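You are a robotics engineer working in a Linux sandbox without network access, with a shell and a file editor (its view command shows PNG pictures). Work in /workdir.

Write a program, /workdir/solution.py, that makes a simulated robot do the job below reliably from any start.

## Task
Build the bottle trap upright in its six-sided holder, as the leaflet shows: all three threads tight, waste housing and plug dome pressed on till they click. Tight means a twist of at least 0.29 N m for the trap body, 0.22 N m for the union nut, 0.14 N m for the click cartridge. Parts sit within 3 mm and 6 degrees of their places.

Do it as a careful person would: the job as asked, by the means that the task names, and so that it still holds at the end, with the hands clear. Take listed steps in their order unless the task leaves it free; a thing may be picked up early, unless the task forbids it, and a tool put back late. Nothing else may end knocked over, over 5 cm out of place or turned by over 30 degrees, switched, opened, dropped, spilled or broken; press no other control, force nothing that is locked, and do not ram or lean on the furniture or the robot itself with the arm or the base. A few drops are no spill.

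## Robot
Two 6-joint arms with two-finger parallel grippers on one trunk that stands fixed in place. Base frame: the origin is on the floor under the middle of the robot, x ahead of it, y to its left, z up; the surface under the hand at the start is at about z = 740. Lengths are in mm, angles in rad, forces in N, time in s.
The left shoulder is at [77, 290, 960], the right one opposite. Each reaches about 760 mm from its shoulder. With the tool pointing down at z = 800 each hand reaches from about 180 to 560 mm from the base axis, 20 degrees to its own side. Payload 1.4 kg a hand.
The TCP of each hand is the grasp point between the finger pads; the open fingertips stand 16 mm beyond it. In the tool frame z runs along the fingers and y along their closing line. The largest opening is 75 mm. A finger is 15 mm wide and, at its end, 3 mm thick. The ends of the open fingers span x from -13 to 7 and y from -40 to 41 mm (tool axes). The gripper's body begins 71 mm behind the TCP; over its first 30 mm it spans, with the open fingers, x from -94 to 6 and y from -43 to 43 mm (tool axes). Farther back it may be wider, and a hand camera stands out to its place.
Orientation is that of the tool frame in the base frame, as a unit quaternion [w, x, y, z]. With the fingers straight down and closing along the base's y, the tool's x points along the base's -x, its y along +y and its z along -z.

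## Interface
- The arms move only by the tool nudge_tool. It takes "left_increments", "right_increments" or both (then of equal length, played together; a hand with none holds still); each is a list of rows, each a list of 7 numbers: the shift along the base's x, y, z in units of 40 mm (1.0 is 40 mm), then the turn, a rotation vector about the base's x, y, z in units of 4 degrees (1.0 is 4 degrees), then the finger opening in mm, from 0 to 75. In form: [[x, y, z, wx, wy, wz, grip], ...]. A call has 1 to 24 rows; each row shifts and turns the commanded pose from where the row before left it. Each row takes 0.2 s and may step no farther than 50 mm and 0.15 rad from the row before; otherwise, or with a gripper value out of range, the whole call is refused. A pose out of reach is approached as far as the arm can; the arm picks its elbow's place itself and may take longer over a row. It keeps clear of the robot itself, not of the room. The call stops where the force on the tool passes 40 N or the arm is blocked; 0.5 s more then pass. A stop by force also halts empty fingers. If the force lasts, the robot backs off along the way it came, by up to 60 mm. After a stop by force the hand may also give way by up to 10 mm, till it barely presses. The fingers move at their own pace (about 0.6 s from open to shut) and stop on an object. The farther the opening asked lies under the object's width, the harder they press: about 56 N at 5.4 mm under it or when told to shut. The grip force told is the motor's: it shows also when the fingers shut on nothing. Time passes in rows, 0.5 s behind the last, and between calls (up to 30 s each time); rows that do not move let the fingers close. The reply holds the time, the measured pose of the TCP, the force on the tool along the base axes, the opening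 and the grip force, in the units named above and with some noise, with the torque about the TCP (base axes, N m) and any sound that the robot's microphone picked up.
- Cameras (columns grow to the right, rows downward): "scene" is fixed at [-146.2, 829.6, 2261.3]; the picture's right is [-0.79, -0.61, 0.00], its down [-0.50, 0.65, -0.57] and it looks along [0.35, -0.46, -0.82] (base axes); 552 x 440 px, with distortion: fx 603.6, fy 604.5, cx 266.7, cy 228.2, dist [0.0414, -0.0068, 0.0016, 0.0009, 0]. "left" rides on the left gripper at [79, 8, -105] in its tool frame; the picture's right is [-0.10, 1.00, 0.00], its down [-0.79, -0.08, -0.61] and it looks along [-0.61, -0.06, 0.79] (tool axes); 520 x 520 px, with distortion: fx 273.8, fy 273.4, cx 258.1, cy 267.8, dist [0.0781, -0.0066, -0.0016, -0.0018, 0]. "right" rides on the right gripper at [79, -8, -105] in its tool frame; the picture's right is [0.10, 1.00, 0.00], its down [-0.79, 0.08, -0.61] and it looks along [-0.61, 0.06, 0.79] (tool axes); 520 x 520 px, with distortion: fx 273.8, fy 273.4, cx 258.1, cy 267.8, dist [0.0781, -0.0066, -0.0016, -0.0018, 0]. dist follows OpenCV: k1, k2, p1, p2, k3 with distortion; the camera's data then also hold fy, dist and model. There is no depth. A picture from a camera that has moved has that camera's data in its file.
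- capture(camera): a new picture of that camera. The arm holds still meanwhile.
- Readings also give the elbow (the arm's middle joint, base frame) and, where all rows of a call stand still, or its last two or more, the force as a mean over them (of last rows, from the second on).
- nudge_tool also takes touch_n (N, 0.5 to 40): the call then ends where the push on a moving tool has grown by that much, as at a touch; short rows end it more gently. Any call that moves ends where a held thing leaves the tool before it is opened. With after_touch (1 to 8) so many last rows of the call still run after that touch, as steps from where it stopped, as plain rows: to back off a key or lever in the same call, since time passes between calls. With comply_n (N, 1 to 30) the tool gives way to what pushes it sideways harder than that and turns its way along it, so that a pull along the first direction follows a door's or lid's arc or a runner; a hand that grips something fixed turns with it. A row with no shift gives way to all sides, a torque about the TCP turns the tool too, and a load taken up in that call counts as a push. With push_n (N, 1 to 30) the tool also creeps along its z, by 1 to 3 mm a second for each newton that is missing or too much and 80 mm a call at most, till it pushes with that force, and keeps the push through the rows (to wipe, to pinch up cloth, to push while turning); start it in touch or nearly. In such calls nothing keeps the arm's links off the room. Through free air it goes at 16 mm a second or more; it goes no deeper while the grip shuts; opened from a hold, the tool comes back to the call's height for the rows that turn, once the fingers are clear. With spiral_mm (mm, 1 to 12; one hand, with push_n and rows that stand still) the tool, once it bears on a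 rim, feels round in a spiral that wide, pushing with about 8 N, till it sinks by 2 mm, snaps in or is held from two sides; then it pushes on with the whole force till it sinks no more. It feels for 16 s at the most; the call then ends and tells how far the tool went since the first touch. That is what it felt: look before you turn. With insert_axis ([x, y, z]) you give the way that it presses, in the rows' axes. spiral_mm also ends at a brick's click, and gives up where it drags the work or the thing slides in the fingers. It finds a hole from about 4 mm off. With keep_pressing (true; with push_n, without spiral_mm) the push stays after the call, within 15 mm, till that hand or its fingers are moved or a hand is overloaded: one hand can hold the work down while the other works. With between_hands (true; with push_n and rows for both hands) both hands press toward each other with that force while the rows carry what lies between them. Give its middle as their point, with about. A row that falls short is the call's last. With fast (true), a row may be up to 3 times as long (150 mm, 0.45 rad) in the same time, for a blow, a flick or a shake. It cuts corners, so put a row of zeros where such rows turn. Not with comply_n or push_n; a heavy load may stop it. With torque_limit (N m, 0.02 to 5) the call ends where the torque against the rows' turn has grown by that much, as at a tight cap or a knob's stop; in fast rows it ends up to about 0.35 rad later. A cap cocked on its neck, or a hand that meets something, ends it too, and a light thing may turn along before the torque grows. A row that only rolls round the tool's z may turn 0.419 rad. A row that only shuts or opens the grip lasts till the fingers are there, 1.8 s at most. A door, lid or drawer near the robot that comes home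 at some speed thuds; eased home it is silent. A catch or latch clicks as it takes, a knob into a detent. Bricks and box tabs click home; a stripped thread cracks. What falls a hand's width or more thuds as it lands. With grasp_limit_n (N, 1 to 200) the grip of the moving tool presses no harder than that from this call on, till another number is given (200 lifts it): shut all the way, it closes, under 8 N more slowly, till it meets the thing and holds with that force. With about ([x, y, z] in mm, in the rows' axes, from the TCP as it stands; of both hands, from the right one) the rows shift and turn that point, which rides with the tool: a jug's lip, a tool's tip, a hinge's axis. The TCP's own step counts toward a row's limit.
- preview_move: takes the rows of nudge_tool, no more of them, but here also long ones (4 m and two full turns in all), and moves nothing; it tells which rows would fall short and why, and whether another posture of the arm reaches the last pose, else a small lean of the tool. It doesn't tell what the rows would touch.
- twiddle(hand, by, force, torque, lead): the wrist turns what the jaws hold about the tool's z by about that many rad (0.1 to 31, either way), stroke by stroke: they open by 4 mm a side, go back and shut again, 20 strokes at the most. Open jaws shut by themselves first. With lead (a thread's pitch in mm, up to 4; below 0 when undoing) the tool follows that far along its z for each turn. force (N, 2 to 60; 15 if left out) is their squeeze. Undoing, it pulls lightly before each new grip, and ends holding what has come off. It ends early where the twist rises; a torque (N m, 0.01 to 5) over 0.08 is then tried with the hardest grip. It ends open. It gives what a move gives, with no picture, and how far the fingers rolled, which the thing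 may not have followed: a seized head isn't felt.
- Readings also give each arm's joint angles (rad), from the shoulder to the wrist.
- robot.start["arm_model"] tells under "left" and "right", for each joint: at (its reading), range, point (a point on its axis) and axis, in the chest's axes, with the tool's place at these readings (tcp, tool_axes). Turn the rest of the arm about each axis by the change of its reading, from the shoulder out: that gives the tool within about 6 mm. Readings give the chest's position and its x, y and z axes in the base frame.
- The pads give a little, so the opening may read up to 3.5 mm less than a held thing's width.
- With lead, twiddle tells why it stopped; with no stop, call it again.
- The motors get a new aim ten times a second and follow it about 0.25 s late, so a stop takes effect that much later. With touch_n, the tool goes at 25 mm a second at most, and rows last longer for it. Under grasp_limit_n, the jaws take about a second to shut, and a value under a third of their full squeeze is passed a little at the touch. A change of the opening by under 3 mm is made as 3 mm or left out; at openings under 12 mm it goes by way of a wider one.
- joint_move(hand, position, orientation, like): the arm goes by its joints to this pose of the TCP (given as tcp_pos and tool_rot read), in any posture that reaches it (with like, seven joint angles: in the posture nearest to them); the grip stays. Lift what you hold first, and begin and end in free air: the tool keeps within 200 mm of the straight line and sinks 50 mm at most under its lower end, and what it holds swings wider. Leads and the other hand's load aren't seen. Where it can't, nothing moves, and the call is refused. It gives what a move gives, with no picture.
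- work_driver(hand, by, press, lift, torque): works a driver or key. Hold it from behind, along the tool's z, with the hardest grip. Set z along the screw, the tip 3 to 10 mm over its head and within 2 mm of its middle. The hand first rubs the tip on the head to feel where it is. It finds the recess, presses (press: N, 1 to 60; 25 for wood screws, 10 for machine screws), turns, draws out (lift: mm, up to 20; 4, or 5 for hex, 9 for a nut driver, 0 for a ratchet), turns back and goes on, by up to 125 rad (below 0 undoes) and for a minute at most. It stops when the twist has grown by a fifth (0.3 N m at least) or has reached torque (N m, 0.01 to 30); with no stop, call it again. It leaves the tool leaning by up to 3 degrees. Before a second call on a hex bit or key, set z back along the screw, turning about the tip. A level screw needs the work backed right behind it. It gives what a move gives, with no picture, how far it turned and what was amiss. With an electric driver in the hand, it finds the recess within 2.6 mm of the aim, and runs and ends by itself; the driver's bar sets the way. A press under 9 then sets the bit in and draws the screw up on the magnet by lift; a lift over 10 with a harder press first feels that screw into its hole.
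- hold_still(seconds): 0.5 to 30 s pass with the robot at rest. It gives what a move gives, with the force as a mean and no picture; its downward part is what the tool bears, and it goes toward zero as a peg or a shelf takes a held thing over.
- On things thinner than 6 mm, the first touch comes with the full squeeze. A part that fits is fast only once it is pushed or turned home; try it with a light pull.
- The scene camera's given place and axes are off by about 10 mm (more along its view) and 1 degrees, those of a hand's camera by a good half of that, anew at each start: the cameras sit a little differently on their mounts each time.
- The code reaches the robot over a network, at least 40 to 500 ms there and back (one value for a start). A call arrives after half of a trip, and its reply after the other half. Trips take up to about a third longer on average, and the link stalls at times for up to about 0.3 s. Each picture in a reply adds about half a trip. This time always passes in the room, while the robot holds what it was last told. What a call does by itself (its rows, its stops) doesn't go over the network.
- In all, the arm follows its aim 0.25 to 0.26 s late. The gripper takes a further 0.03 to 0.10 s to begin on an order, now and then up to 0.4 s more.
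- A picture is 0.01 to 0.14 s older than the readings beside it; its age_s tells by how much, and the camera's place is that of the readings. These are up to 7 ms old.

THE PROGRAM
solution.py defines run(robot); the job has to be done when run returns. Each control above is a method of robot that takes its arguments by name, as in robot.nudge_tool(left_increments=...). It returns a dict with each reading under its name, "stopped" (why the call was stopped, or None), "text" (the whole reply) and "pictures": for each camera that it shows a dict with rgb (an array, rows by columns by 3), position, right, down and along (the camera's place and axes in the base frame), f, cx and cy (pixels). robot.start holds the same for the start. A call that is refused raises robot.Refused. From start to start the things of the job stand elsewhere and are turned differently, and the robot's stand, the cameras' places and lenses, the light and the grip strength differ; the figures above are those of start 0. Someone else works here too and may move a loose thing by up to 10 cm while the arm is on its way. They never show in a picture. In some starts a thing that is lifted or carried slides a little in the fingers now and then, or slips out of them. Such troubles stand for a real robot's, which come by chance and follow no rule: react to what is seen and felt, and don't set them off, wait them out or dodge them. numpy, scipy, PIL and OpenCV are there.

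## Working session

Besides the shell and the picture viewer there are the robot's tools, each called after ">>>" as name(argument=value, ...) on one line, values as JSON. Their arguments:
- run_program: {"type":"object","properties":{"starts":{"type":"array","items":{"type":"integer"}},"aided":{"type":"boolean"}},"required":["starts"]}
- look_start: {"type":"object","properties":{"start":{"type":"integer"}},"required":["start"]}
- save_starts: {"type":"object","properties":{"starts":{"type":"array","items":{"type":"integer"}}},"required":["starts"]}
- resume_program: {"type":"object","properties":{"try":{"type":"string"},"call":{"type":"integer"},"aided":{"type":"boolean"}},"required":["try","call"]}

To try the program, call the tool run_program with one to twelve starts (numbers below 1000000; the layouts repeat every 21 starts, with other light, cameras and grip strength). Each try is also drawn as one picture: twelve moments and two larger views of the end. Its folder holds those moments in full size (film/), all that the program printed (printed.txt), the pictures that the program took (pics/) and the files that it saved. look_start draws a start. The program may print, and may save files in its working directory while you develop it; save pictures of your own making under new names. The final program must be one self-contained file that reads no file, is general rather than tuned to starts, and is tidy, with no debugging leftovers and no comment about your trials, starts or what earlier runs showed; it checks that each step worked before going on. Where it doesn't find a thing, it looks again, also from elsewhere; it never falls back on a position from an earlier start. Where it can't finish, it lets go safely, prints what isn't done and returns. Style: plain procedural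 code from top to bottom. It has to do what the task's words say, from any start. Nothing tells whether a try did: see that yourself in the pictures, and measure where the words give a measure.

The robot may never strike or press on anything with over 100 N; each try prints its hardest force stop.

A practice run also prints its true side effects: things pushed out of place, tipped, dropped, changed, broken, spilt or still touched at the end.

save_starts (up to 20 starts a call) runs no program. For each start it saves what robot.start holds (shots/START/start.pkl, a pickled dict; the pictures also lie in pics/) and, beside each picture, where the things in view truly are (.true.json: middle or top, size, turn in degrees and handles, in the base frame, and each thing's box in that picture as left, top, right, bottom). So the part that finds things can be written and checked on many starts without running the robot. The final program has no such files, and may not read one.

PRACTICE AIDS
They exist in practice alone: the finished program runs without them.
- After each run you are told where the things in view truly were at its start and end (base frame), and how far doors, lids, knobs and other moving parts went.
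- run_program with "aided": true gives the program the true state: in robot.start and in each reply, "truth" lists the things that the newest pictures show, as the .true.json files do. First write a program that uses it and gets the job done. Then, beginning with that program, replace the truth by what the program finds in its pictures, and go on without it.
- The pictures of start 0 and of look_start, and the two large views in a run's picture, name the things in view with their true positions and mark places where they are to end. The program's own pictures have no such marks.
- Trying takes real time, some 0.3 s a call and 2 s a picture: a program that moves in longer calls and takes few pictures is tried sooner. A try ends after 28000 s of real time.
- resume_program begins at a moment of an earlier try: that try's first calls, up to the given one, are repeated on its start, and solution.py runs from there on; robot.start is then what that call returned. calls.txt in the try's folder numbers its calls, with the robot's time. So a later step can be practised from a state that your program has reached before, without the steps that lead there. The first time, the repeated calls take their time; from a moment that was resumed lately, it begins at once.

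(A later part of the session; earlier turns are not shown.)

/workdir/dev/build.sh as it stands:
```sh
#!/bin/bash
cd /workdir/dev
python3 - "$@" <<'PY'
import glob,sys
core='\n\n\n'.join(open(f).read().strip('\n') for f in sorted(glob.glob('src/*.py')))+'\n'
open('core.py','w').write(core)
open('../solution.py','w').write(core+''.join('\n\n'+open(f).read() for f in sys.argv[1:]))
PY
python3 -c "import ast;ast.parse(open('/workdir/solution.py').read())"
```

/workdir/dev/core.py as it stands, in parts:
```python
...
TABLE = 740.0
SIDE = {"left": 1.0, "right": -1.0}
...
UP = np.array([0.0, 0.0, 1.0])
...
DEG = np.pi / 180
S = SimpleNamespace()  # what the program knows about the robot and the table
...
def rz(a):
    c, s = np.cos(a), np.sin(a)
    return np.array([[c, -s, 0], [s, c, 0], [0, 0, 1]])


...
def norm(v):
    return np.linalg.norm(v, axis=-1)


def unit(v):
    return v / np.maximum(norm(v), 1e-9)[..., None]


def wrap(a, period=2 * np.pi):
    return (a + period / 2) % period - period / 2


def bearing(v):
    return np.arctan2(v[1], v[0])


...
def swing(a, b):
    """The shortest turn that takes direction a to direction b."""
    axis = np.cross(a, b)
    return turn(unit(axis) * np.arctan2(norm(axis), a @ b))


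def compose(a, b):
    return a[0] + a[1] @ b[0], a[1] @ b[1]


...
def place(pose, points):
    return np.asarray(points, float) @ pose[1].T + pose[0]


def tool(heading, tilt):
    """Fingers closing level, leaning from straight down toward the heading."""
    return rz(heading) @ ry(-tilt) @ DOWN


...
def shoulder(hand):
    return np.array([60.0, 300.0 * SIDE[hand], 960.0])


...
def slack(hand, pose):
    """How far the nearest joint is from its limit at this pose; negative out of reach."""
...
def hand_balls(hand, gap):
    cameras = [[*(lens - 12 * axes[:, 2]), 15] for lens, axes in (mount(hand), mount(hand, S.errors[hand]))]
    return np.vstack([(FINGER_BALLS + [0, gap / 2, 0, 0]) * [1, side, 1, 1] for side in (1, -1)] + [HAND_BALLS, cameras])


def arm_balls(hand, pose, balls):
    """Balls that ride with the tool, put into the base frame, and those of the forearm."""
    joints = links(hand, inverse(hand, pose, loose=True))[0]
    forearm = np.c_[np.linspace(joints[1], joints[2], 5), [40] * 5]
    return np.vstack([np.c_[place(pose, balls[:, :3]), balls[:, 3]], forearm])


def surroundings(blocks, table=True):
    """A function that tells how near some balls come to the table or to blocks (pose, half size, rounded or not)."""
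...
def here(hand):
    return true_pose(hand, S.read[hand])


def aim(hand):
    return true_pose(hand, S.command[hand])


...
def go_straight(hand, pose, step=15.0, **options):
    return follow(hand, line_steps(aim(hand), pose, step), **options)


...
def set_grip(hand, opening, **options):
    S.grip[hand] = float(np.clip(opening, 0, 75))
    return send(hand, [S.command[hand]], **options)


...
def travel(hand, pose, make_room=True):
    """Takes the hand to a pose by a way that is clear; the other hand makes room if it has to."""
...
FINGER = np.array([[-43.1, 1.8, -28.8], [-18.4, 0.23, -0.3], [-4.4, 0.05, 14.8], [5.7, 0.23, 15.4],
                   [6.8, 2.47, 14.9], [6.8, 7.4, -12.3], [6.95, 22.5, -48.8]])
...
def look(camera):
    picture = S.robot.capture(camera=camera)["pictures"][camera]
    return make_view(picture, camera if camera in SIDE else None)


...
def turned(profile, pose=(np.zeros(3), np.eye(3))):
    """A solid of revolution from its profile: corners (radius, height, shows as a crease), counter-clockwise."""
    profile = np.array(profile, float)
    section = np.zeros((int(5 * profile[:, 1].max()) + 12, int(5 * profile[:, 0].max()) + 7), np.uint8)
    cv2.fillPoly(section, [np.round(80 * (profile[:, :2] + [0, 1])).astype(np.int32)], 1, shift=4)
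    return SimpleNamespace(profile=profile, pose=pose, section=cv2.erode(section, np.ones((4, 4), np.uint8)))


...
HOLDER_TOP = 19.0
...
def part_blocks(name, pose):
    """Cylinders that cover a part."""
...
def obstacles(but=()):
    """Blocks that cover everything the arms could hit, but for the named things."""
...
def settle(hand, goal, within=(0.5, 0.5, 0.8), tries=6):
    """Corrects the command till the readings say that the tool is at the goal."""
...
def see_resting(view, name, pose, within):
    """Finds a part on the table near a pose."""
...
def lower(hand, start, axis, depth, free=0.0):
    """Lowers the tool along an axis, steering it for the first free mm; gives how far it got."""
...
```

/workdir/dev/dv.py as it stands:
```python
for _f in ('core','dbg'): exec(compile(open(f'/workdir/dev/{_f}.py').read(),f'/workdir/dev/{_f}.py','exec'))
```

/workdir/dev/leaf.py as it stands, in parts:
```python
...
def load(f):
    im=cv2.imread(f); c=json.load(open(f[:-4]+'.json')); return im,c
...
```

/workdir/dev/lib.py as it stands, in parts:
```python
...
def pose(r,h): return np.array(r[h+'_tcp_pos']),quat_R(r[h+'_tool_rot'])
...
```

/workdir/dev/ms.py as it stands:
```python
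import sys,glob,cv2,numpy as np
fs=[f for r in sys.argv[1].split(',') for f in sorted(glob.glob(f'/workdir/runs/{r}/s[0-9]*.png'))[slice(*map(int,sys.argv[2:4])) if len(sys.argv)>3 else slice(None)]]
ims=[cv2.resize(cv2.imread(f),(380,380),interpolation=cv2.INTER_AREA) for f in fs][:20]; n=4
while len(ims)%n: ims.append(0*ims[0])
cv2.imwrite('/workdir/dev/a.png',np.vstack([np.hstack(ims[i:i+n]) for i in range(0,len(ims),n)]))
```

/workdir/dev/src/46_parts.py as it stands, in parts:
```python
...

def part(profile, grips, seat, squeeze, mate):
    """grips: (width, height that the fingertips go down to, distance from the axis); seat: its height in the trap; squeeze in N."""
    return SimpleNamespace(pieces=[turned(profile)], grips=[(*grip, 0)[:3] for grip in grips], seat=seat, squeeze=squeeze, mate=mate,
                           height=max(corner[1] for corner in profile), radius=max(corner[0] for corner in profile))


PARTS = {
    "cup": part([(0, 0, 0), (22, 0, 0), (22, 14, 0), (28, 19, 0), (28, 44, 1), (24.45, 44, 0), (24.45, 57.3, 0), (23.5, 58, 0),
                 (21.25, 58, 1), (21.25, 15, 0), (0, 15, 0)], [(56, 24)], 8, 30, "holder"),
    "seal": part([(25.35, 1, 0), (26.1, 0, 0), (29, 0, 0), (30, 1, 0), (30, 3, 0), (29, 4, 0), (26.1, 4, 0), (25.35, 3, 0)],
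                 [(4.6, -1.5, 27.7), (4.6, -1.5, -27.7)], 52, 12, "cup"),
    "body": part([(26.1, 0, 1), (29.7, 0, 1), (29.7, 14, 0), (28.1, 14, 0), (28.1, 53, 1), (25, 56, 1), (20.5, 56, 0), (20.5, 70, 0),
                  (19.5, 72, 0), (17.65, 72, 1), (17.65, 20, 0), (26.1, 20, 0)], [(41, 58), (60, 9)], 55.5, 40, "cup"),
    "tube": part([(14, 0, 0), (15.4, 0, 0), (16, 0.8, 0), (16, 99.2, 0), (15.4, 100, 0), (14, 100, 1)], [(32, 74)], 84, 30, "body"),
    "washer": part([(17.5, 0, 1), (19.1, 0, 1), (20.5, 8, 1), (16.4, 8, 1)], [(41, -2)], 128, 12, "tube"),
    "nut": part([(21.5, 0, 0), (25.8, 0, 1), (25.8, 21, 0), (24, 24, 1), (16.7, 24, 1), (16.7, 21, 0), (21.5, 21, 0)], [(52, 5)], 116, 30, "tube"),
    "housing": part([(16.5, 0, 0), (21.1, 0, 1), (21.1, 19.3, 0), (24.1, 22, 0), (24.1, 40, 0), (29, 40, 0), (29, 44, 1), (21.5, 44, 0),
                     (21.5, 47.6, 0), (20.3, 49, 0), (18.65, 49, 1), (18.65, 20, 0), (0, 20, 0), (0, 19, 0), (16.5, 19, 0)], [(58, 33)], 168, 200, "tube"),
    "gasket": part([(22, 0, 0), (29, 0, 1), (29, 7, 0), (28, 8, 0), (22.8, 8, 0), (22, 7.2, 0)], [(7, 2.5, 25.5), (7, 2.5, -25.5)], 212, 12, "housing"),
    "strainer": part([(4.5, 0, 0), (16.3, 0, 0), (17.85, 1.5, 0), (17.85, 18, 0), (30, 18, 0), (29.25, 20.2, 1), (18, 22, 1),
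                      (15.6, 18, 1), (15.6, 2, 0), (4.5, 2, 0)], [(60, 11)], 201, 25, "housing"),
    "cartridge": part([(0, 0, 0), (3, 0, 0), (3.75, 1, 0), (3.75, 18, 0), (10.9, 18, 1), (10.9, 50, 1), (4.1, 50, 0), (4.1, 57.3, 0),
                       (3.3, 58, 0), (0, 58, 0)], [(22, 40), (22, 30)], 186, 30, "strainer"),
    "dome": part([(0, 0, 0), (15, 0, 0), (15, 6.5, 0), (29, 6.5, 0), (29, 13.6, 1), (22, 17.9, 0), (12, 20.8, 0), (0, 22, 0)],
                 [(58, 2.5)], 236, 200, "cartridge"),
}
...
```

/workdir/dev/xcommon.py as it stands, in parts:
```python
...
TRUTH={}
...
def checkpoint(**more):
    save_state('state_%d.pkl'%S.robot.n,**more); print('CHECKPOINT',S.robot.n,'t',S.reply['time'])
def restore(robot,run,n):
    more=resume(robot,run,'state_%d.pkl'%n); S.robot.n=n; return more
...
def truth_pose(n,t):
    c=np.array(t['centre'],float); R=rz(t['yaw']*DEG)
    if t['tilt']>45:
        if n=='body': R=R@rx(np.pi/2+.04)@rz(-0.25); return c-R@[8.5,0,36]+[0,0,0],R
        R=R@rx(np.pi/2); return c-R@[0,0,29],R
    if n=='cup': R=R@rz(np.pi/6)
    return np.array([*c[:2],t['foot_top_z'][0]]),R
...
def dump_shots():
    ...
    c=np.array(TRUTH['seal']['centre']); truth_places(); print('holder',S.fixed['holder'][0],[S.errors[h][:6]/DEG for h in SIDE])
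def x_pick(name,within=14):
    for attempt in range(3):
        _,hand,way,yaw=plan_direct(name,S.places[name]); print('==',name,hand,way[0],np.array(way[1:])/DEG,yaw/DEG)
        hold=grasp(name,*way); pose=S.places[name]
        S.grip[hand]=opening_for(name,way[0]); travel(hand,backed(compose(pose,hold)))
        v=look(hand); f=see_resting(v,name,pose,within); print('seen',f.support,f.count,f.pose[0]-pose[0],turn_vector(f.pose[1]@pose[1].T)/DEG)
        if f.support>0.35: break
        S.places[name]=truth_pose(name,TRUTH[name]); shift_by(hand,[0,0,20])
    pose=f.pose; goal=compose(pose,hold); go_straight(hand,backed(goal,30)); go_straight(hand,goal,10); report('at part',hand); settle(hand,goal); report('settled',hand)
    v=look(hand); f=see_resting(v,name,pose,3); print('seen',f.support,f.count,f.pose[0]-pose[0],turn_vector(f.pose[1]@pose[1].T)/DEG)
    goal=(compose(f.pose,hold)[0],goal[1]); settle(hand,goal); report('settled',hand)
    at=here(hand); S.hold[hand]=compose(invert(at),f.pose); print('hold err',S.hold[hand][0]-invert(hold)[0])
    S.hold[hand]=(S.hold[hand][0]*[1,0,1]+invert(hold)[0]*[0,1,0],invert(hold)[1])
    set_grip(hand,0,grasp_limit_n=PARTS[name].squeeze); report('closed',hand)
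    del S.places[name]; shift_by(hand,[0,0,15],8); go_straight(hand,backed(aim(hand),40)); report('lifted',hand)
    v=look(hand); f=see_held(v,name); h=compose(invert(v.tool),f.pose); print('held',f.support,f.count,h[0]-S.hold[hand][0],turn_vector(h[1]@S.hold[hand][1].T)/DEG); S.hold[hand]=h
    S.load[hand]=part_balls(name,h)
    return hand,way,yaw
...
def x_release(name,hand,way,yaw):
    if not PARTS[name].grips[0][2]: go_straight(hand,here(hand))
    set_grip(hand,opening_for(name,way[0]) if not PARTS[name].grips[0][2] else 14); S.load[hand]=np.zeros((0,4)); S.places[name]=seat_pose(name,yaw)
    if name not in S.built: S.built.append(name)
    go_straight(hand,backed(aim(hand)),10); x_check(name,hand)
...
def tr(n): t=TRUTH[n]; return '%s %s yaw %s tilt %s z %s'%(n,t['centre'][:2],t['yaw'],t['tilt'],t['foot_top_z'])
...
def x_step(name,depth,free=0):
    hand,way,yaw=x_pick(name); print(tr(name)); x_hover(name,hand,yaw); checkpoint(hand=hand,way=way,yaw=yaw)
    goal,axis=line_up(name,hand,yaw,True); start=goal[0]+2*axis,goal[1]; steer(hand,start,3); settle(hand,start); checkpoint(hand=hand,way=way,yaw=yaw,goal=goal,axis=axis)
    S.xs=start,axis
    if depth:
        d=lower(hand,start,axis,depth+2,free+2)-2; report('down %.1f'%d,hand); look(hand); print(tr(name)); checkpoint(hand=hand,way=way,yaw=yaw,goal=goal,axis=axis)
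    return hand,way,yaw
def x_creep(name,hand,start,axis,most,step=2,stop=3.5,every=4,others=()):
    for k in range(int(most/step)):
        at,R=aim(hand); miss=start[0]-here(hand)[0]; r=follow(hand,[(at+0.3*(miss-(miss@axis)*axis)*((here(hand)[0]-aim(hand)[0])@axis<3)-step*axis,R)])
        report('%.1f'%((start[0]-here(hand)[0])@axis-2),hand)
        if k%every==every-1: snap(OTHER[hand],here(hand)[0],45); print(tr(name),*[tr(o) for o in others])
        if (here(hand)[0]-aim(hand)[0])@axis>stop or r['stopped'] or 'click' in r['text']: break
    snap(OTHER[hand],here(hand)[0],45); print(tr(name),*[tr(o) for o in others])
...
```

```bash
cd /workdir/dev && cat > src/70_grasp.py <<'E'
# ---------------------------------------------------------------- choosing grasps

PAD = np.array([-2.0, 0.0, 8.0])  # the point of the finger pads that is put on a part's axis


def grasp(name, zone, heading, tilt):
    """The tool's pose in a part's frame."""
    R = tool(heading, tilt)
    pad = PAD + [0, 0, 2 * (name == "cartridge")]
    dip = max((R @ (pad - corner))[2] for corner in FINGER[2:5] * [1, 0, 1])
    _, height, aside = PARTS[name].grips[zone]
    return np.array([0, 0, height + dip]) - R @ pad + aside * R[:, 1], R


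def opening_for(name, zone):
    return min(PARTS[name].grips[zone][0] + 18, 75)


def standing(pose):
    return pose[1][2, 2] > 0.9


def middle(name, pose):
    return place(pose, PARTS[name].height / 2 * UP)


def backed(pose, distance=50.0):
    """The pose from which the hand comes in to this one."""
    return pose[0] - distance * unit(pose[1][:, 2] - 0.4 * UP), pose[1]


def grasps(name, pose):
    """Ways to hold a part that rests at this pose: (zone, heading, tilt) in its own frame."""
    if standing(pose):
        headings = np.arange(0, 360, 15) * DEG
        zones = [zone for zone, grip in enumerate(PARTS[name].grips) if zone == 0 or grip[2]]
        return [(zone, heading, tilt * DEG) for zone in zones for heading in headings for tilt in (0, 12, 22, 30, 37, 43, 48, 52, 56, 61)]
    below = bearing(-pose[1][2])
    return [(zone, below + slope * DEG + (tilt < 0) * np.pi, tilt * DEG) for zone in range(len(PARTS[name].grips))
            for slope in (0, -12, 12, -24, 24) for tilt in (*range(42, 143, 6), *range(-138, -37, 6))]


def merit(hand, pose, balls, nearest, least=0.8):
    """How comfortably a hand gets to a pose and away again; zero where it can't."""
    ease = min(slack(hand, pose), 0.3)
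    if ease < 0.03 or slack(hand, backed(pose)) < 0.03:
        return 0.0
    room = min(nearest(arm_balls(hand, at, balls)) for at in (pose, backed(pose, 20), backed(pose)))
    return 0.0 if room < least else (ease / 0.3) ** 0.5 * (min(room, 4) / 4) ** 0.3 * (1 - 0.8 * abs(pose[1][2, 1]))


def pick_options(name, pose):
    """The grasps that can be made on a resting part, the best first: (merit, hand, (zone, heading, tilt))."""
    nearest, itself = surroundings(obstacles([name])), surroundings(part_blocks(name, (np.zeros(3), np.eye(3))), False)
    options = []
    for hand in SIDE:
        for zone, (width, _, aside) in enumerate(PARTS[name].grips):
            balls, shut = hand_balls(hand, opening_for(name, zone)), hand_balls(hand, width + 3)
            for way in (way for way in grasps(name, pose) if way[0] == zone):
                hold = grasp(name, *way)
                at = compose(pose, hold)
                worth = merit(hand, at, balls, nearest)
                if worth and (aside or itself(np.c_[place(hold, shut[:, :3]), shut[:, 3]]) > 0):
                    straight = 0.7 + 0.3 * np.cos(bearing(at[1][:, 1]) - bearing(at[0] - shoulder(hand)) - np.pi / 2)
                    options.append((worth * straight, hand, way))
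    return sorted(options, reverse=True)


def seat_pose(name, yaw=0.0, above=0.0):
    return compose(S.fixed["holder"], ([0, 0, PARTS[name].seat + above], rz(yaw)))


def rise(name):
    """How far above its seat a part is clear of those before it."""
    before = list(PARTS)[:list(PARTS).index(name)]
    return max([HOLDER_TOP] + [PARTS[other].seat + PARTS[other].height for other in before]) - PARTS[name].seat


def seat_chooser(name):
    """A function that tells, for a grasp, how well the part can be brought to its seat and by which turn: (merit, yaw)."""
    nearest, known = surroundings(obstacles([name, "holder"] if name == "cup" else [name])), {}

    def best_turn(hand, way):
        zone, heading, tilt = way
        width, _, aside = PARTS[name].grips[zone]
        if zone and not aside or not 0 <= tilt < 92 * DEG:
            return 0.0, 0.0
        hold, balls = grasp(name, *way), hand_balls(hand, width + 10)
        outward = bearing(S.fixed["holder"][0] - shoulder(hand)) - bearing(S.fixed["holder"][1][:, 0]) - heading
        best = 0.0, 0.0
        for yaw in np.arange(6) * 60 * DEG if name == "cup" else outward + np.array([0, -20, 20, -45, 45, -70, 70]) * DEG:
            worth = merit(hand, compose(seat_pose(name, yaw, PARTS[name].let_go + 3), hold), balls, nearest)
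            if worth and slack(hand, compose(seat_pose(name, yaw, rise(name) + 25), hold)) > 0.05:
                lean = 1 - 0.5 * abs(tilt - (12 if aside else 30) * DEG)
                best = max(best, (worth * lean * (0.55 + 0.45 * np.cos(yaw - outward)), yaw))
        return best

    def choose(hand, way):
        key = hand, way[0], way[2], round(wrap(way[1], 60 * DEG), 2) if name == "cup" else 0
        if key not in known:
            known[key] = way[1], *best_turn(hand, way)
        heading, worth, yaw = known[key]
        return worth, yaw + heading - way[1]
    return choose


def plan_direct(name, options):
    """The best of some grasps for taking a part straight to its seat: (merit, hand, way, yaw)."""
    choose = seat_chooser(name)
    return max(((worth * at_seat, hand, way, yaw) for worth, hand, way in options for at_seat, yaw in [choose(hand, way)]), default=(0,))


def laid_down(name, pose, spot, yaw):
    """A resting part's pose when it is turned about the upright and put on the bare table at a spot."""
    R = pose[1]
    if standing(pose):
        return np.array([*spot, TABLE]), rz(yaw) @ swing(R[:, 2], UP) @ R
    R = rz(yaw) @ swing(R[:, 2], unit(R[:, 2] * [1, 1, name == "body"])) @ R
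    return np.array([*spot, TABLE + PARTS[name].lying]) - PARTS[name].height / 2 * R[:, 2], R


def plan_move(name, pose, options):
    """The best way to put a part where it can be taken better: (merit, hand, way, new pose)."""
    blocks = obstacles([name])
    nearest, apart, choose = surroundings(blocks), surroundings(blocks, False), seat_chooser(name)
    size = np.hypot(PARTS[name].radius, PARTS[name].height / 2 * (not standing(pose)))
    spots = [(x, y) for x in range(240, 580, 40) for y in range(-480, 481, 40) if apart(np.array([[x, y, TABLE + 15, size]])) > 25]
    flat = laid_down(name, pose, spots[0], 0)
    finals = [(choose(hand, way)[0], hand, way) for hand in SIDE for way in grasps(name, flat)
              if standing(pose) or abs((flat[1] @ grasp(name, *way)[1])[2, 1]) < 0.1]
    finals = [final for final in finals if final[0] > 0.5 * max(finals)[0]] or options
    random, balls, best = np.random.default_rng(0), {}, (0,)

    def worth_at(staged, option):
        worth, hand, way = option
        if (hand, way[0]) not in balls:
            balls[hand, way[0]] = hand_balls(hand, opening_for(name, way[0]))
        return worth * merit(hand, compose(staged, grasp(name, *way)), balls[hand, way[0]], nearest)

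    for _ in range(2500):
        staged = laid_down(name, pose, spots[random.integers(len(spots))], random.uniform(-np.pi, np.pi))
        first = options[int(random.random() ** 2 * len(options))]
        now = worth_at(staged, first)
        if now * (max(finals)[0] + 0.02) > best[0]:
            later = max(worth_at(staged, finals[k]) for k in random.integers(len(finals), size=6))
            roomy = min(apart(np.array([[*middle(name, staged), size]])), 70) / 70
            near = np.exp(-((norm((middle(name, staged) - shoulder(first[1]))[:2]) - 370) / 200) ** 2)
            best = max(best, (now * (later + 0.02 * near) * roomy, *first[1:], staged), key=lambda plan: plan[0])
    return best
E
python3 - <<'E'
import re
s=open('/workdir/dev/src/46_parts.py').read()
s=s.replace('''def part(profile, grips, seat, squeeze, mate):
    """grips: (width, height that the fingertips go down to, distance from the axis); seat: its height in the trap; squeeze in N."""
    return SimpleNamespace(pieces=[turned(profile)], grips=[(*grip, 0)[:3] for grip in grips], seat=seat, squeeze=squeeze, mate=mate,
                           height=max(corner[1] for corner in profile), radius=max(corner[0] for corner in profile))
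''','''def part(profile, grips, squeeze, mate, seat, let_go=0.0, lying=None):
    """Describes a part.

    grips: (width, height that the fingertips go down to, distance from the axis); squeeze: the grip in N; mate: what it goes on;
    seat: its foot's height in the trap; let_go: how far above that it is let go; lying: its middle's height when it lies on its side.
    """
    radius = max(corner[0] for corner in profile)
    return SimpleNamespace(pieces=[turned(profile)], grips=[(*grip, 0)[:3] for grip in grips], squeeze=squeeze, mate=mate, seat=seat,
                           let_go=let_go, lying=lying or radius, height=max(corner[1] for corner in profile), radius=radius)
''')
for a,b in [('8, 30, "holder"','30, "holder", 8'),('52, 12, "cup"','12, "cup", 52, 16'),('55.5, 40, "cup"','40, "cup", 56, 6, 28.3'),('84, 30, "body"','30, "body", 84'),
 ('128, 12, "tube"','12, "tube", 128, 3'),('116, 30, "tube"','30, "tube", 116, 6'),('168, 200, "tube"','200, "tube", 168, 1'),('212, 12, "housing"','12, "housing", 212, 6'),
 ('201, 25, "housing"','25, "housing", 201, 12'),('186, 30, "strainer"','30, "strainer", 186, 6'),('236, 200, "cartridge"','200, "cartridge", 236, 1')]:
    assert a in s,a
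    s=s.replace(a,b)
open('/workdir/dev/src/46_parts.py','w').write(s)
s=open('/workdir/dev/xcommon.py').read()
s=s.replace('''def x_pick(name,within=14):
    for attempt in range(3):
        _,hand,way,yaw=plan_direct(name,S.places[name]); print('==',name,hand,way[0],np.array(way[1:])/DEG,yaw/DEG)
''','''def x_pick(name,within=14,plan=None):
    for attempt in range(3):
        _,hand,way,yaw=plan or plan_direct(name,pick_options(name,S.places[name])); print('==',name,hand,way[0],np.array(way[1:])/DEG,_)
''')
s+='''
def x_stage(name):
    plan=plan_move(name,S.places[name],pick_options(name,S.places[name])); hand,way,staged=x_pick(name,plan=plan); print('staged',staged[0],staged[1][:,2])
    goal=compose(staged,grasp(name,*way)); travel(hand,(goal[0]+40*UP,goal[1])); start=goal[0]+8*UP,goal[1]; go_straight(hand,start,8); settle(hand,start)
    print('lowered',lower(hand,start,UP,12,8)); go_straight(hand,here(hand)); set_grip(hand,opening_for(name,way[0])); S.load[hand]=np.zeros((0,4)); go_straight(hand,backed(aim(hand)),10)
    f=see_resting(look(hand),name,staged,14); print('seen',f.support,f.pose[0]-staged[0],tr(name)); S.places[name]=f.pose; checkpoint()
'''
open('/workdir/dev/xcommon.py','w').write(s)
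E
grep -n 'middle' src/5*.py | head -20
```

```text
src/50_fixed.py:86:    """The best place on the table for a set of wooden plates (middle, half size), and how well it matches."""
src/50_fixed.py:88:    span = cell * (max((norm(np.array(middle)) + norm(np.array(half))) // cell for middle, half in plates) + 6)
src/50_fixed.py:95:        beyond = np.min([(np.abs(offsets @ rz(yaw)[:2, :2] - middle) - half).max(-1) for middle, half in plates], 0)
src/55_world.py:25:            blocks += [((place(pose, middle), pose[1]), half, False) for middle, half in FIXED_BLOCKS[name]]
src/55_world.py:35:    for (middle, axes), (radius, _, half), _ in part_blocks(name, pose):
src/55_world.py:38:        balls += [[*(middle + axes @ (at + [0, 0, z])), size] for at in rim for z in {size - half, 0, half - size} if z == 0 or half > size]
```

```bash
cd /workdir/dev && sed -i 's/def middle(name/def centre_of(name/; s/middle(name, staged)/centre_of(name, staged)/g' src/70_grasp.py && cat > e5.py <<'E'
def run(robot):
    try:
        m=restore(robot,'028_start19',712); S.places['strainer']=seat_pose('strainer'); name='cartridge'
        S.places[name]=truth_pose(name,{**TRUTH[name],'yaw':-144-90})
        x_stage(name)
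        hand,way,yaw=x_step(name,0)
        x_creep(name,hand,*S.xs,50,2,3.5,4,['housing']); checkpoint(hand=hand,way=way,yaw=yaw)
        x_release(name,hand,way,yaw); checkpoint()
    finally: dump_shots()
E
./build.sh xcommon.py e5.py; cat > t5.py <<'E'
exec(open('dv.py').read()); exec(open('xcommon.py').read())
d,T,more=pickle.load(open('/workdir/runs/028_start19/state_712.pkl','rb')); vars(S).update(d); TRUTH.update(T)
name='cartridge'; S.places[name]=truth_pose(name,{**TRUTH[name],'yaw':-144-90})
t=time.time(); o=pick_options(name,S.places[name]); print(len(o),plan_direct(name,o),time.time()-t)
p=plan_move(name,S.places[name],o); print(p,np.array(p[2][1:])/DEG,time.time()-t)
o=pick_options(name,p[3]); d=plan_direct(name,o); print(len(o),d,np.array(d[2][1:])/DEG,time.time()-t)
E
python3 t5.py
```

```text
76 (np.float64(0.0), 'right', (1, np.float64(-1.361356816555577), 1.5707963267948966), np.float64(0.0)) 0.27085447311401367
(np.float64(0.8095197682144297), 'right', (1, np.float64(-1.5707963267948966), 1.7802358370342162), (array([ 387.34, -506.09,  750.9 ]), array([[-0.9 , -0.  ,  0.44],
       [ 0.44, -0.  ,  0.9 ],
       [ 0.  ,  1.  ,  0.  ]]))) [-90. 102.] 1.795750379562378
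117 (np.float64(0.5606007113844301), 'right', (0, np.float64(-1.5707963267948966), 0.9424777960769379), np.float64(2.290992559328394)) [-90.  54.] 2.0826640129089355
```

>>> resume_program(try="028_start19", call=712, aided=true)

```text
start 19: the program ran to its end; ended at 1056 s after 108 calls; force stops 1, the hardest at 46 N; side effects: none; picture: runs/030_start19/film.png
truly, at the start (base frame, mm): trap cup middle [647.0, 428.0, 769.0], turned 82.0 degrees; cup seal middle [465.0, -67.0, 756.0], turned -90.0 degrees; dip tube middle [522.0, 420.0, 790.0], turned -92.0 degrees; cone washer middle [463.0, -145.0, 758.0], turned -93.0 degrees; basin gasket middle [607.0, -31.0, 744.0], turned -7.0 degrees; waste strainer middle [302.0, -277.0, 751.0], turned 104.0 degrees; trap body middle [423.0, 502.0, 766.0], turned 141.0 degrees; union nut middle [358.0, 261.0, 752.0], turned 175.0 degrees; waste housing middle [365.0, 160.0, 764.0], turned -86.0 degrees; click cartridge middle [410.0, 5.0, 751.0], turned -144.0 degrees; plug dome middle [616.0, -311.0, 751.0], turned 50.0 degrees
truly, at the end (base frame, mm): trap cup middle [520.0, 100.0, 777.0], turned 29.0 degrees; dip tube middle [520.0, 100.0, 874.0], turned -131.0 degrees; basin gasket middle [520.0, 100.0, 956.0], turned 0.0 degrees; waste strainer middle [521.0, 101.0, 952.0], turned 142.0 degrees; trap body middle [521.0, 108.0, 832.0], turned 88.0 degrees; union nut middle [520.0, 100.0, 868.0], turned 155.0 degrees; waste housing middle [520.0, 101.0, 933.0], turned -83.0 degrees; click cartridge middle [525.0, 105.0, 968.0], turned -89.0 degrees; plug dome middle [616.0, -311.0, 751.0], turned 50.0 degrees; leaflet middle [813.0, 90.0, 873.0], turned -95.0 degrees
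33 1002.29] lag [5.85 3.59 8.54] [ 0.7  -1.01 -0.46] F [3.4, 3.6, 1.5] T [-0.04, 0.06, -0.02] gap 20.5 27.2  stops so far: 1, the hardest at 46 N
cartridge [516.0, 95.0] yaw -94.0 tilt 2 z [948.0, 1007.0] housing [520.0, 100.0] yaw -83.0 tilt 0 z [908.0, 957.0]
18.1       t1042 at [ 516.64   90.7  1000.47] lag [5.84 3.29 8.33] [ 0.7  -1.01 -0.46] F [3.9, 3.0, -0.2] T [-0.02, 0.06, 0.0] gap 20.5 26.2  stops so far: 1, the hardest at 46 N
19.9       t1043 at [516.95  90.87 998.67] lag [5.6  3.08 8.13] [ 0.7  -1.02 -0.46] F [3.1, 2.6, 0.8] T [-0.06, 0.04, 0.03] gap 20.5 26.7  stops so far: 1, the hardest at 46 N
20.9       t1044 at [516.76  91.55 997.66] lag [5.76 2.31 7.12] [ 0.56 -0.79 -0.61] F [2.9, 2.2, 2.3] T [-0.03, 0.04, 0.0] gap 20.5 26.7  stops so far: 1, the hardest at 46 N
20.8       t1045 at [518.38  92.02 997.75] lag [4.18 1.54 5.02] [ 0.19 -0.48 -0.63] F [3.9, 2.7, 2.9] T [0.0, 0.02, 0.0] gap 20.5 26.8  stops so far: 1, the hardest at 46 N
cartridge [519.0, 97.0] yaw -94.0 tilt 1 z [944.0, 1003.0] housing [521.0, 101.0] yaw -83.0 tilt 1 z [908.0, 958.0]
21.3       t1047 at [518.48  92.31 997.24] lag [3.62 0.81 3.52] [-0.11 -0.04 -0.59] F [-3.4, -2.2, 0.3] T [-0.03, 0.07, 0.01] gap 20.5 27.1  stops so far: 1, the hardest at 46 N
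21.1       t1048 at [518.88  92.31 997.43] lag [2.73 0.29 1.3 ] [-0.36  0.25 -0.52] F [3.7, 4.3, 3.7] T [-0.04, 0.1, 0.0] gap 20.5 26.7  stops so far: 1, the hardest at 46 N
21.7       t1049 at [518.99  92.3  996.83] lag [ 2.03 -0.22 -0.11] [-0.58  0.56 -0.56] F [-4.8, -4.8, -0.3] T [0.03, -0.02, -0.01] gap 20.5 26.6  stops so far: 1, the hardest at 46 N
21.2       t1050 at [520.3   92.78 997.32] lag [ 0.08 -1.22 -2.61] [-0.98  0.97 -0.56] F [2.1, 1.9, 5.6] T [-0.04, 0.14, 0.02] gap 20.5 27.0  stops so far: 1, the hardest at 46 N
cartridge [521.0, 99.0] yaw -94.0 tilt 0 z [945.0, 1004.0] housing [523.0, 103.0] yaw -83.0 tilt 1 z [907.0, 958.0]
21.3       t1051 at [519.92  94.08 997.28] lag [-0.57 -3.2  -4.59] [-1.23  1.42 -0.62] F [2.4, 2.7, 4.9] T [-0.06, 0.07, 0.06] gap 20.5 26.3  stops so far: 1, the hardest at 46 N
cartridge [521.0, 100.0] yaw -94.0 tilt 1 z [946.0, 1004.0] housing [524.0, 104.0] yaw -83.0 tilt 2 z [907.0, 959.0]
CHECKPOINT 815 t 1050.9
   reg right [ 1.04 -2.17 -0.55] 0.53/229
   reg left [-1.1  -1.37  0.99] 0.58/268
   see cartridge 0.26/85 moved [0.73 0.24 2.21] at [  0.73   0.24 217.21] lean [-0.15  0.22] | truth cartridge [525.0, 105.0] yaw -89.0 tilt 40 z [936.0, 1000.0]
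CHECKPOINT 820 t 1055.3
```

```bash
cd /workdir/dev && rm a.png; python3 ms.py 030_start19; cat ../runs/030_start19/printed.txt | cut -c1-200 | head -44
```

```text
== cartridge right 1 [-90. 102.] 0.8095197682144297
seen 0.49075839059828547 80 [ 3.52 -0.14 -1.12] [-1.91  2.55  1.07]
at part    t946 at [419.05   7.8  758.04] lag [-1.86  0.52 -0.69] [ 0.01 -0.12 -0.11] F [0.3, 1.0, 1.2] T [-0.05, 0.03, -0.01] gap 40.0 0.0  
settled    t950 at [417.15   8.41 757.24] lag [-3.07 -0.28 -0.33] [-0.03  0.07  0.01] F [-1.4, -1.3, -0.1] T [0.03, -0.05, 0.01] gap 40.0 0.0  
seen 0.5670964329939024 77 [-0.7   1.11 -0.31] [ 1.02 -1.44 -1.61]
settled    t957 at [415.93   7.86 759.15] lag [-1.94  0.94 -0.02] [ 0.03 -0.    0.14] F [-1.5, -2.5, 0.8] T [0.01, 0.0, -0.04] gap 40.0 0.2  
hold err [-1.08  0.85  2.38]
closed     t959 at [415.54   8.36 758.65] lag [-1.55  0.45  0.49] [ 0.07 -0.11  0.03] F [-4.6, -2.5, -0.3] T [0.02, -0.08, -0.02] gap 21.3 27.9  
lifted     t961 at [411.66   5.83 810.93] lag [-1.13  0.36  2.94] [ 0.22 -0.18 -0.07] F [1.0, 0.1, -1.2] T [-0.01, -0.02, 0.0] gap 21.1 27.9  
held 0.5684872485289666 77 [-0.64  0.21  0.21] [-0.01 -1.97 -0.04]
staged [ 387.34 -506.09  750.9 ] [0.44 0.9  0.  ]
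lowered 9.452162853705204
seen 0.4993337872530024 [ 8.18 -4.48 -0.75] cartridge [410.0, -483.0] yaw -26.0 tilt 90 z [736.0, 767.0]
CHECKPOINT 751 t 983.3
== cartridge right 0 [-90.  54.] 0.5626172676740527
seen 0.5884578259046898 73 [-2.21 -2.53 -0.78] [-2.86  1.39  0.71]
at part    t990 at [ 421.42 -461.73  758.89] lag [-4.34 -2.1  -3.39] [-0.28  0.03 -0.27] F [5.9, 6.3, 12.8] T [1.18, -0.08, -0.44] gap 40.0 0.1  
settled    t996 at [ 417.55 -462.88  756.4 ] lag [-8.02 -5.52 -9.06] [-0.61  0.37 -0.55] F [8.8, 11.6, 25.2] T [2.08, -0.11, -0.91] gap 39.7 0.1  
seen 0.6669721100520547 73 [-4.35 -2.39 -0.41] [-1.1   0.53 -0.45]
settled    t1002 at [ 413.97 -466.24  754.19] lag [-13.5   -8.06 -10.54] [-0.54  1.37 -1.03] F [11.7, 18.2, 27.1] T [2.0, -0.08, -0.8] gap 39.7 0.0  
hold err [ 1.02  1.36 -0.42]
closed     t1003 at [ 413.84 -464.86  758.92] lag [0. 0. 0.] [0. 0. 0.] F [-0.7, 2.9, 10.3] T [0.86, -0.46, 0.15] gap 24.3 0.1 stopped in row 1 (right hand): the force on the tool passed its limit at 
lifted     t1006 at [ 419.56 -450.02  801.49] lag [2.64 2.09 7.66] [-0.21 -0.75  0.33] F [-0.1, -0.3, -1.4] T [0.01, -0.02, 0.02] gap 20.5 26.8  stops so far: 1, the hardest at 46 N
held 0.6687724138840672 75 [-4.85  0.13  4.82] [ 0.03 -4.91 -0.04]
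cartridge [411.0, -471.0] yaw -25.0 tilt 90 z [777.0, 808.0]
hover      t1013 at [ 509.51   86.26 1022.21] lag [6.13 3.7  8.61] [ 0.82 -0.67 -0.59] F [5.3, 5.0, 1.7] T [-0.05, 0.02, -0.01] gap 20.5 27.1  stops so far: 1, the hardest at 46 N
watch True [ 481.48  183.59 1002.45]
CHECKPOINT 775 t 1017.4
   reg right [-0.   -1.02 -1.02] 0.54/245
   reg left [-1.12 -1.12  1.06] 0.60/275
   see strainer 0.61/256 moved [ 0.55  0.06 -0.05] at [  0.55   0.06 222.95] lean [ 0.2  -0.01] | truth strainer [521.0, 100.0] yaw 142.0 tilt 0 z [941.0, 963.0]
   see cartridge 0.46/133 moved [-0.2  -0.13 -0.01] at [ -7.09  -5.66 225.86] lean [0.88 1.04] | truth cartridge [509.0, 91.0] yaw -94.0 tilt 3 z [967.0, 1027.0]
   reg right [-0.58 -0.69 -0.5 ] 0.50/218
   reg left [-1.04 -1.41  0.99] 0.62/275
   see strainer 0.61/265 moved [ 0.17  0.18 -0.07] at [  0.73   0.24 222.88] lean [ 0.34 -0.14] | truth strainer [521.0, 100.0] yaw 142.0 tilt 0 z [941.0, 963.0]
   see cartridge 0.45/131 moved [-0.02  0.74  1.07] at [  0.94   1.27 235.31] lean [0.04 0.23] | truth cartridge [516.0, 97.0] yaw -94.0 tilt 2 z [977.0, 1036.0]
   reg right [-0.58 -0.52 -0.72] 0.49/222
   reg left [-1.01 -1.56  0.97] 0.61/275
   see strainer 0.61/260 moved [ 0.    0.03 -0.02] at [  0.73   0.27 222.86] lean [ 0.32 -0.26] | truth strainer [521.0, 100.0] yaw 142.0 tilt 0 z [941.0, 963.0]
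   see cartridge 0.46/133 moved [-0.32 -0.36 -1.07] at [  0.56  -0.14 229.56] lean [0.11 0.11] | truth cartridge [516.0, 96.0] yaw -94.0 tilt 2 z [971.0, 1030.0]
   reg right [-0.35 -0.75 -1.49] 0.49/219
   reg left [-1.09 -1.41  0.96] 0.60/275
   see strainer 0.60/262 moved [ 0.01 -0.08  0.  ] at [  0.74   0.19 222.86] lean [ 0.35 -0.28] | truth strainer [521.0, 100.0] yaw 142.0 tilt 0 z [941.0, 963.0]
   see cartridge 0.46/132 moved [-0.16 -0.08  0.12] at [  1.05   1.05 231.23] lean [-0.07 -0.28] | truth cartridge [516.0, 97.0] yaw -94.0 tilt 2 z [973.0, 1032.0]
```

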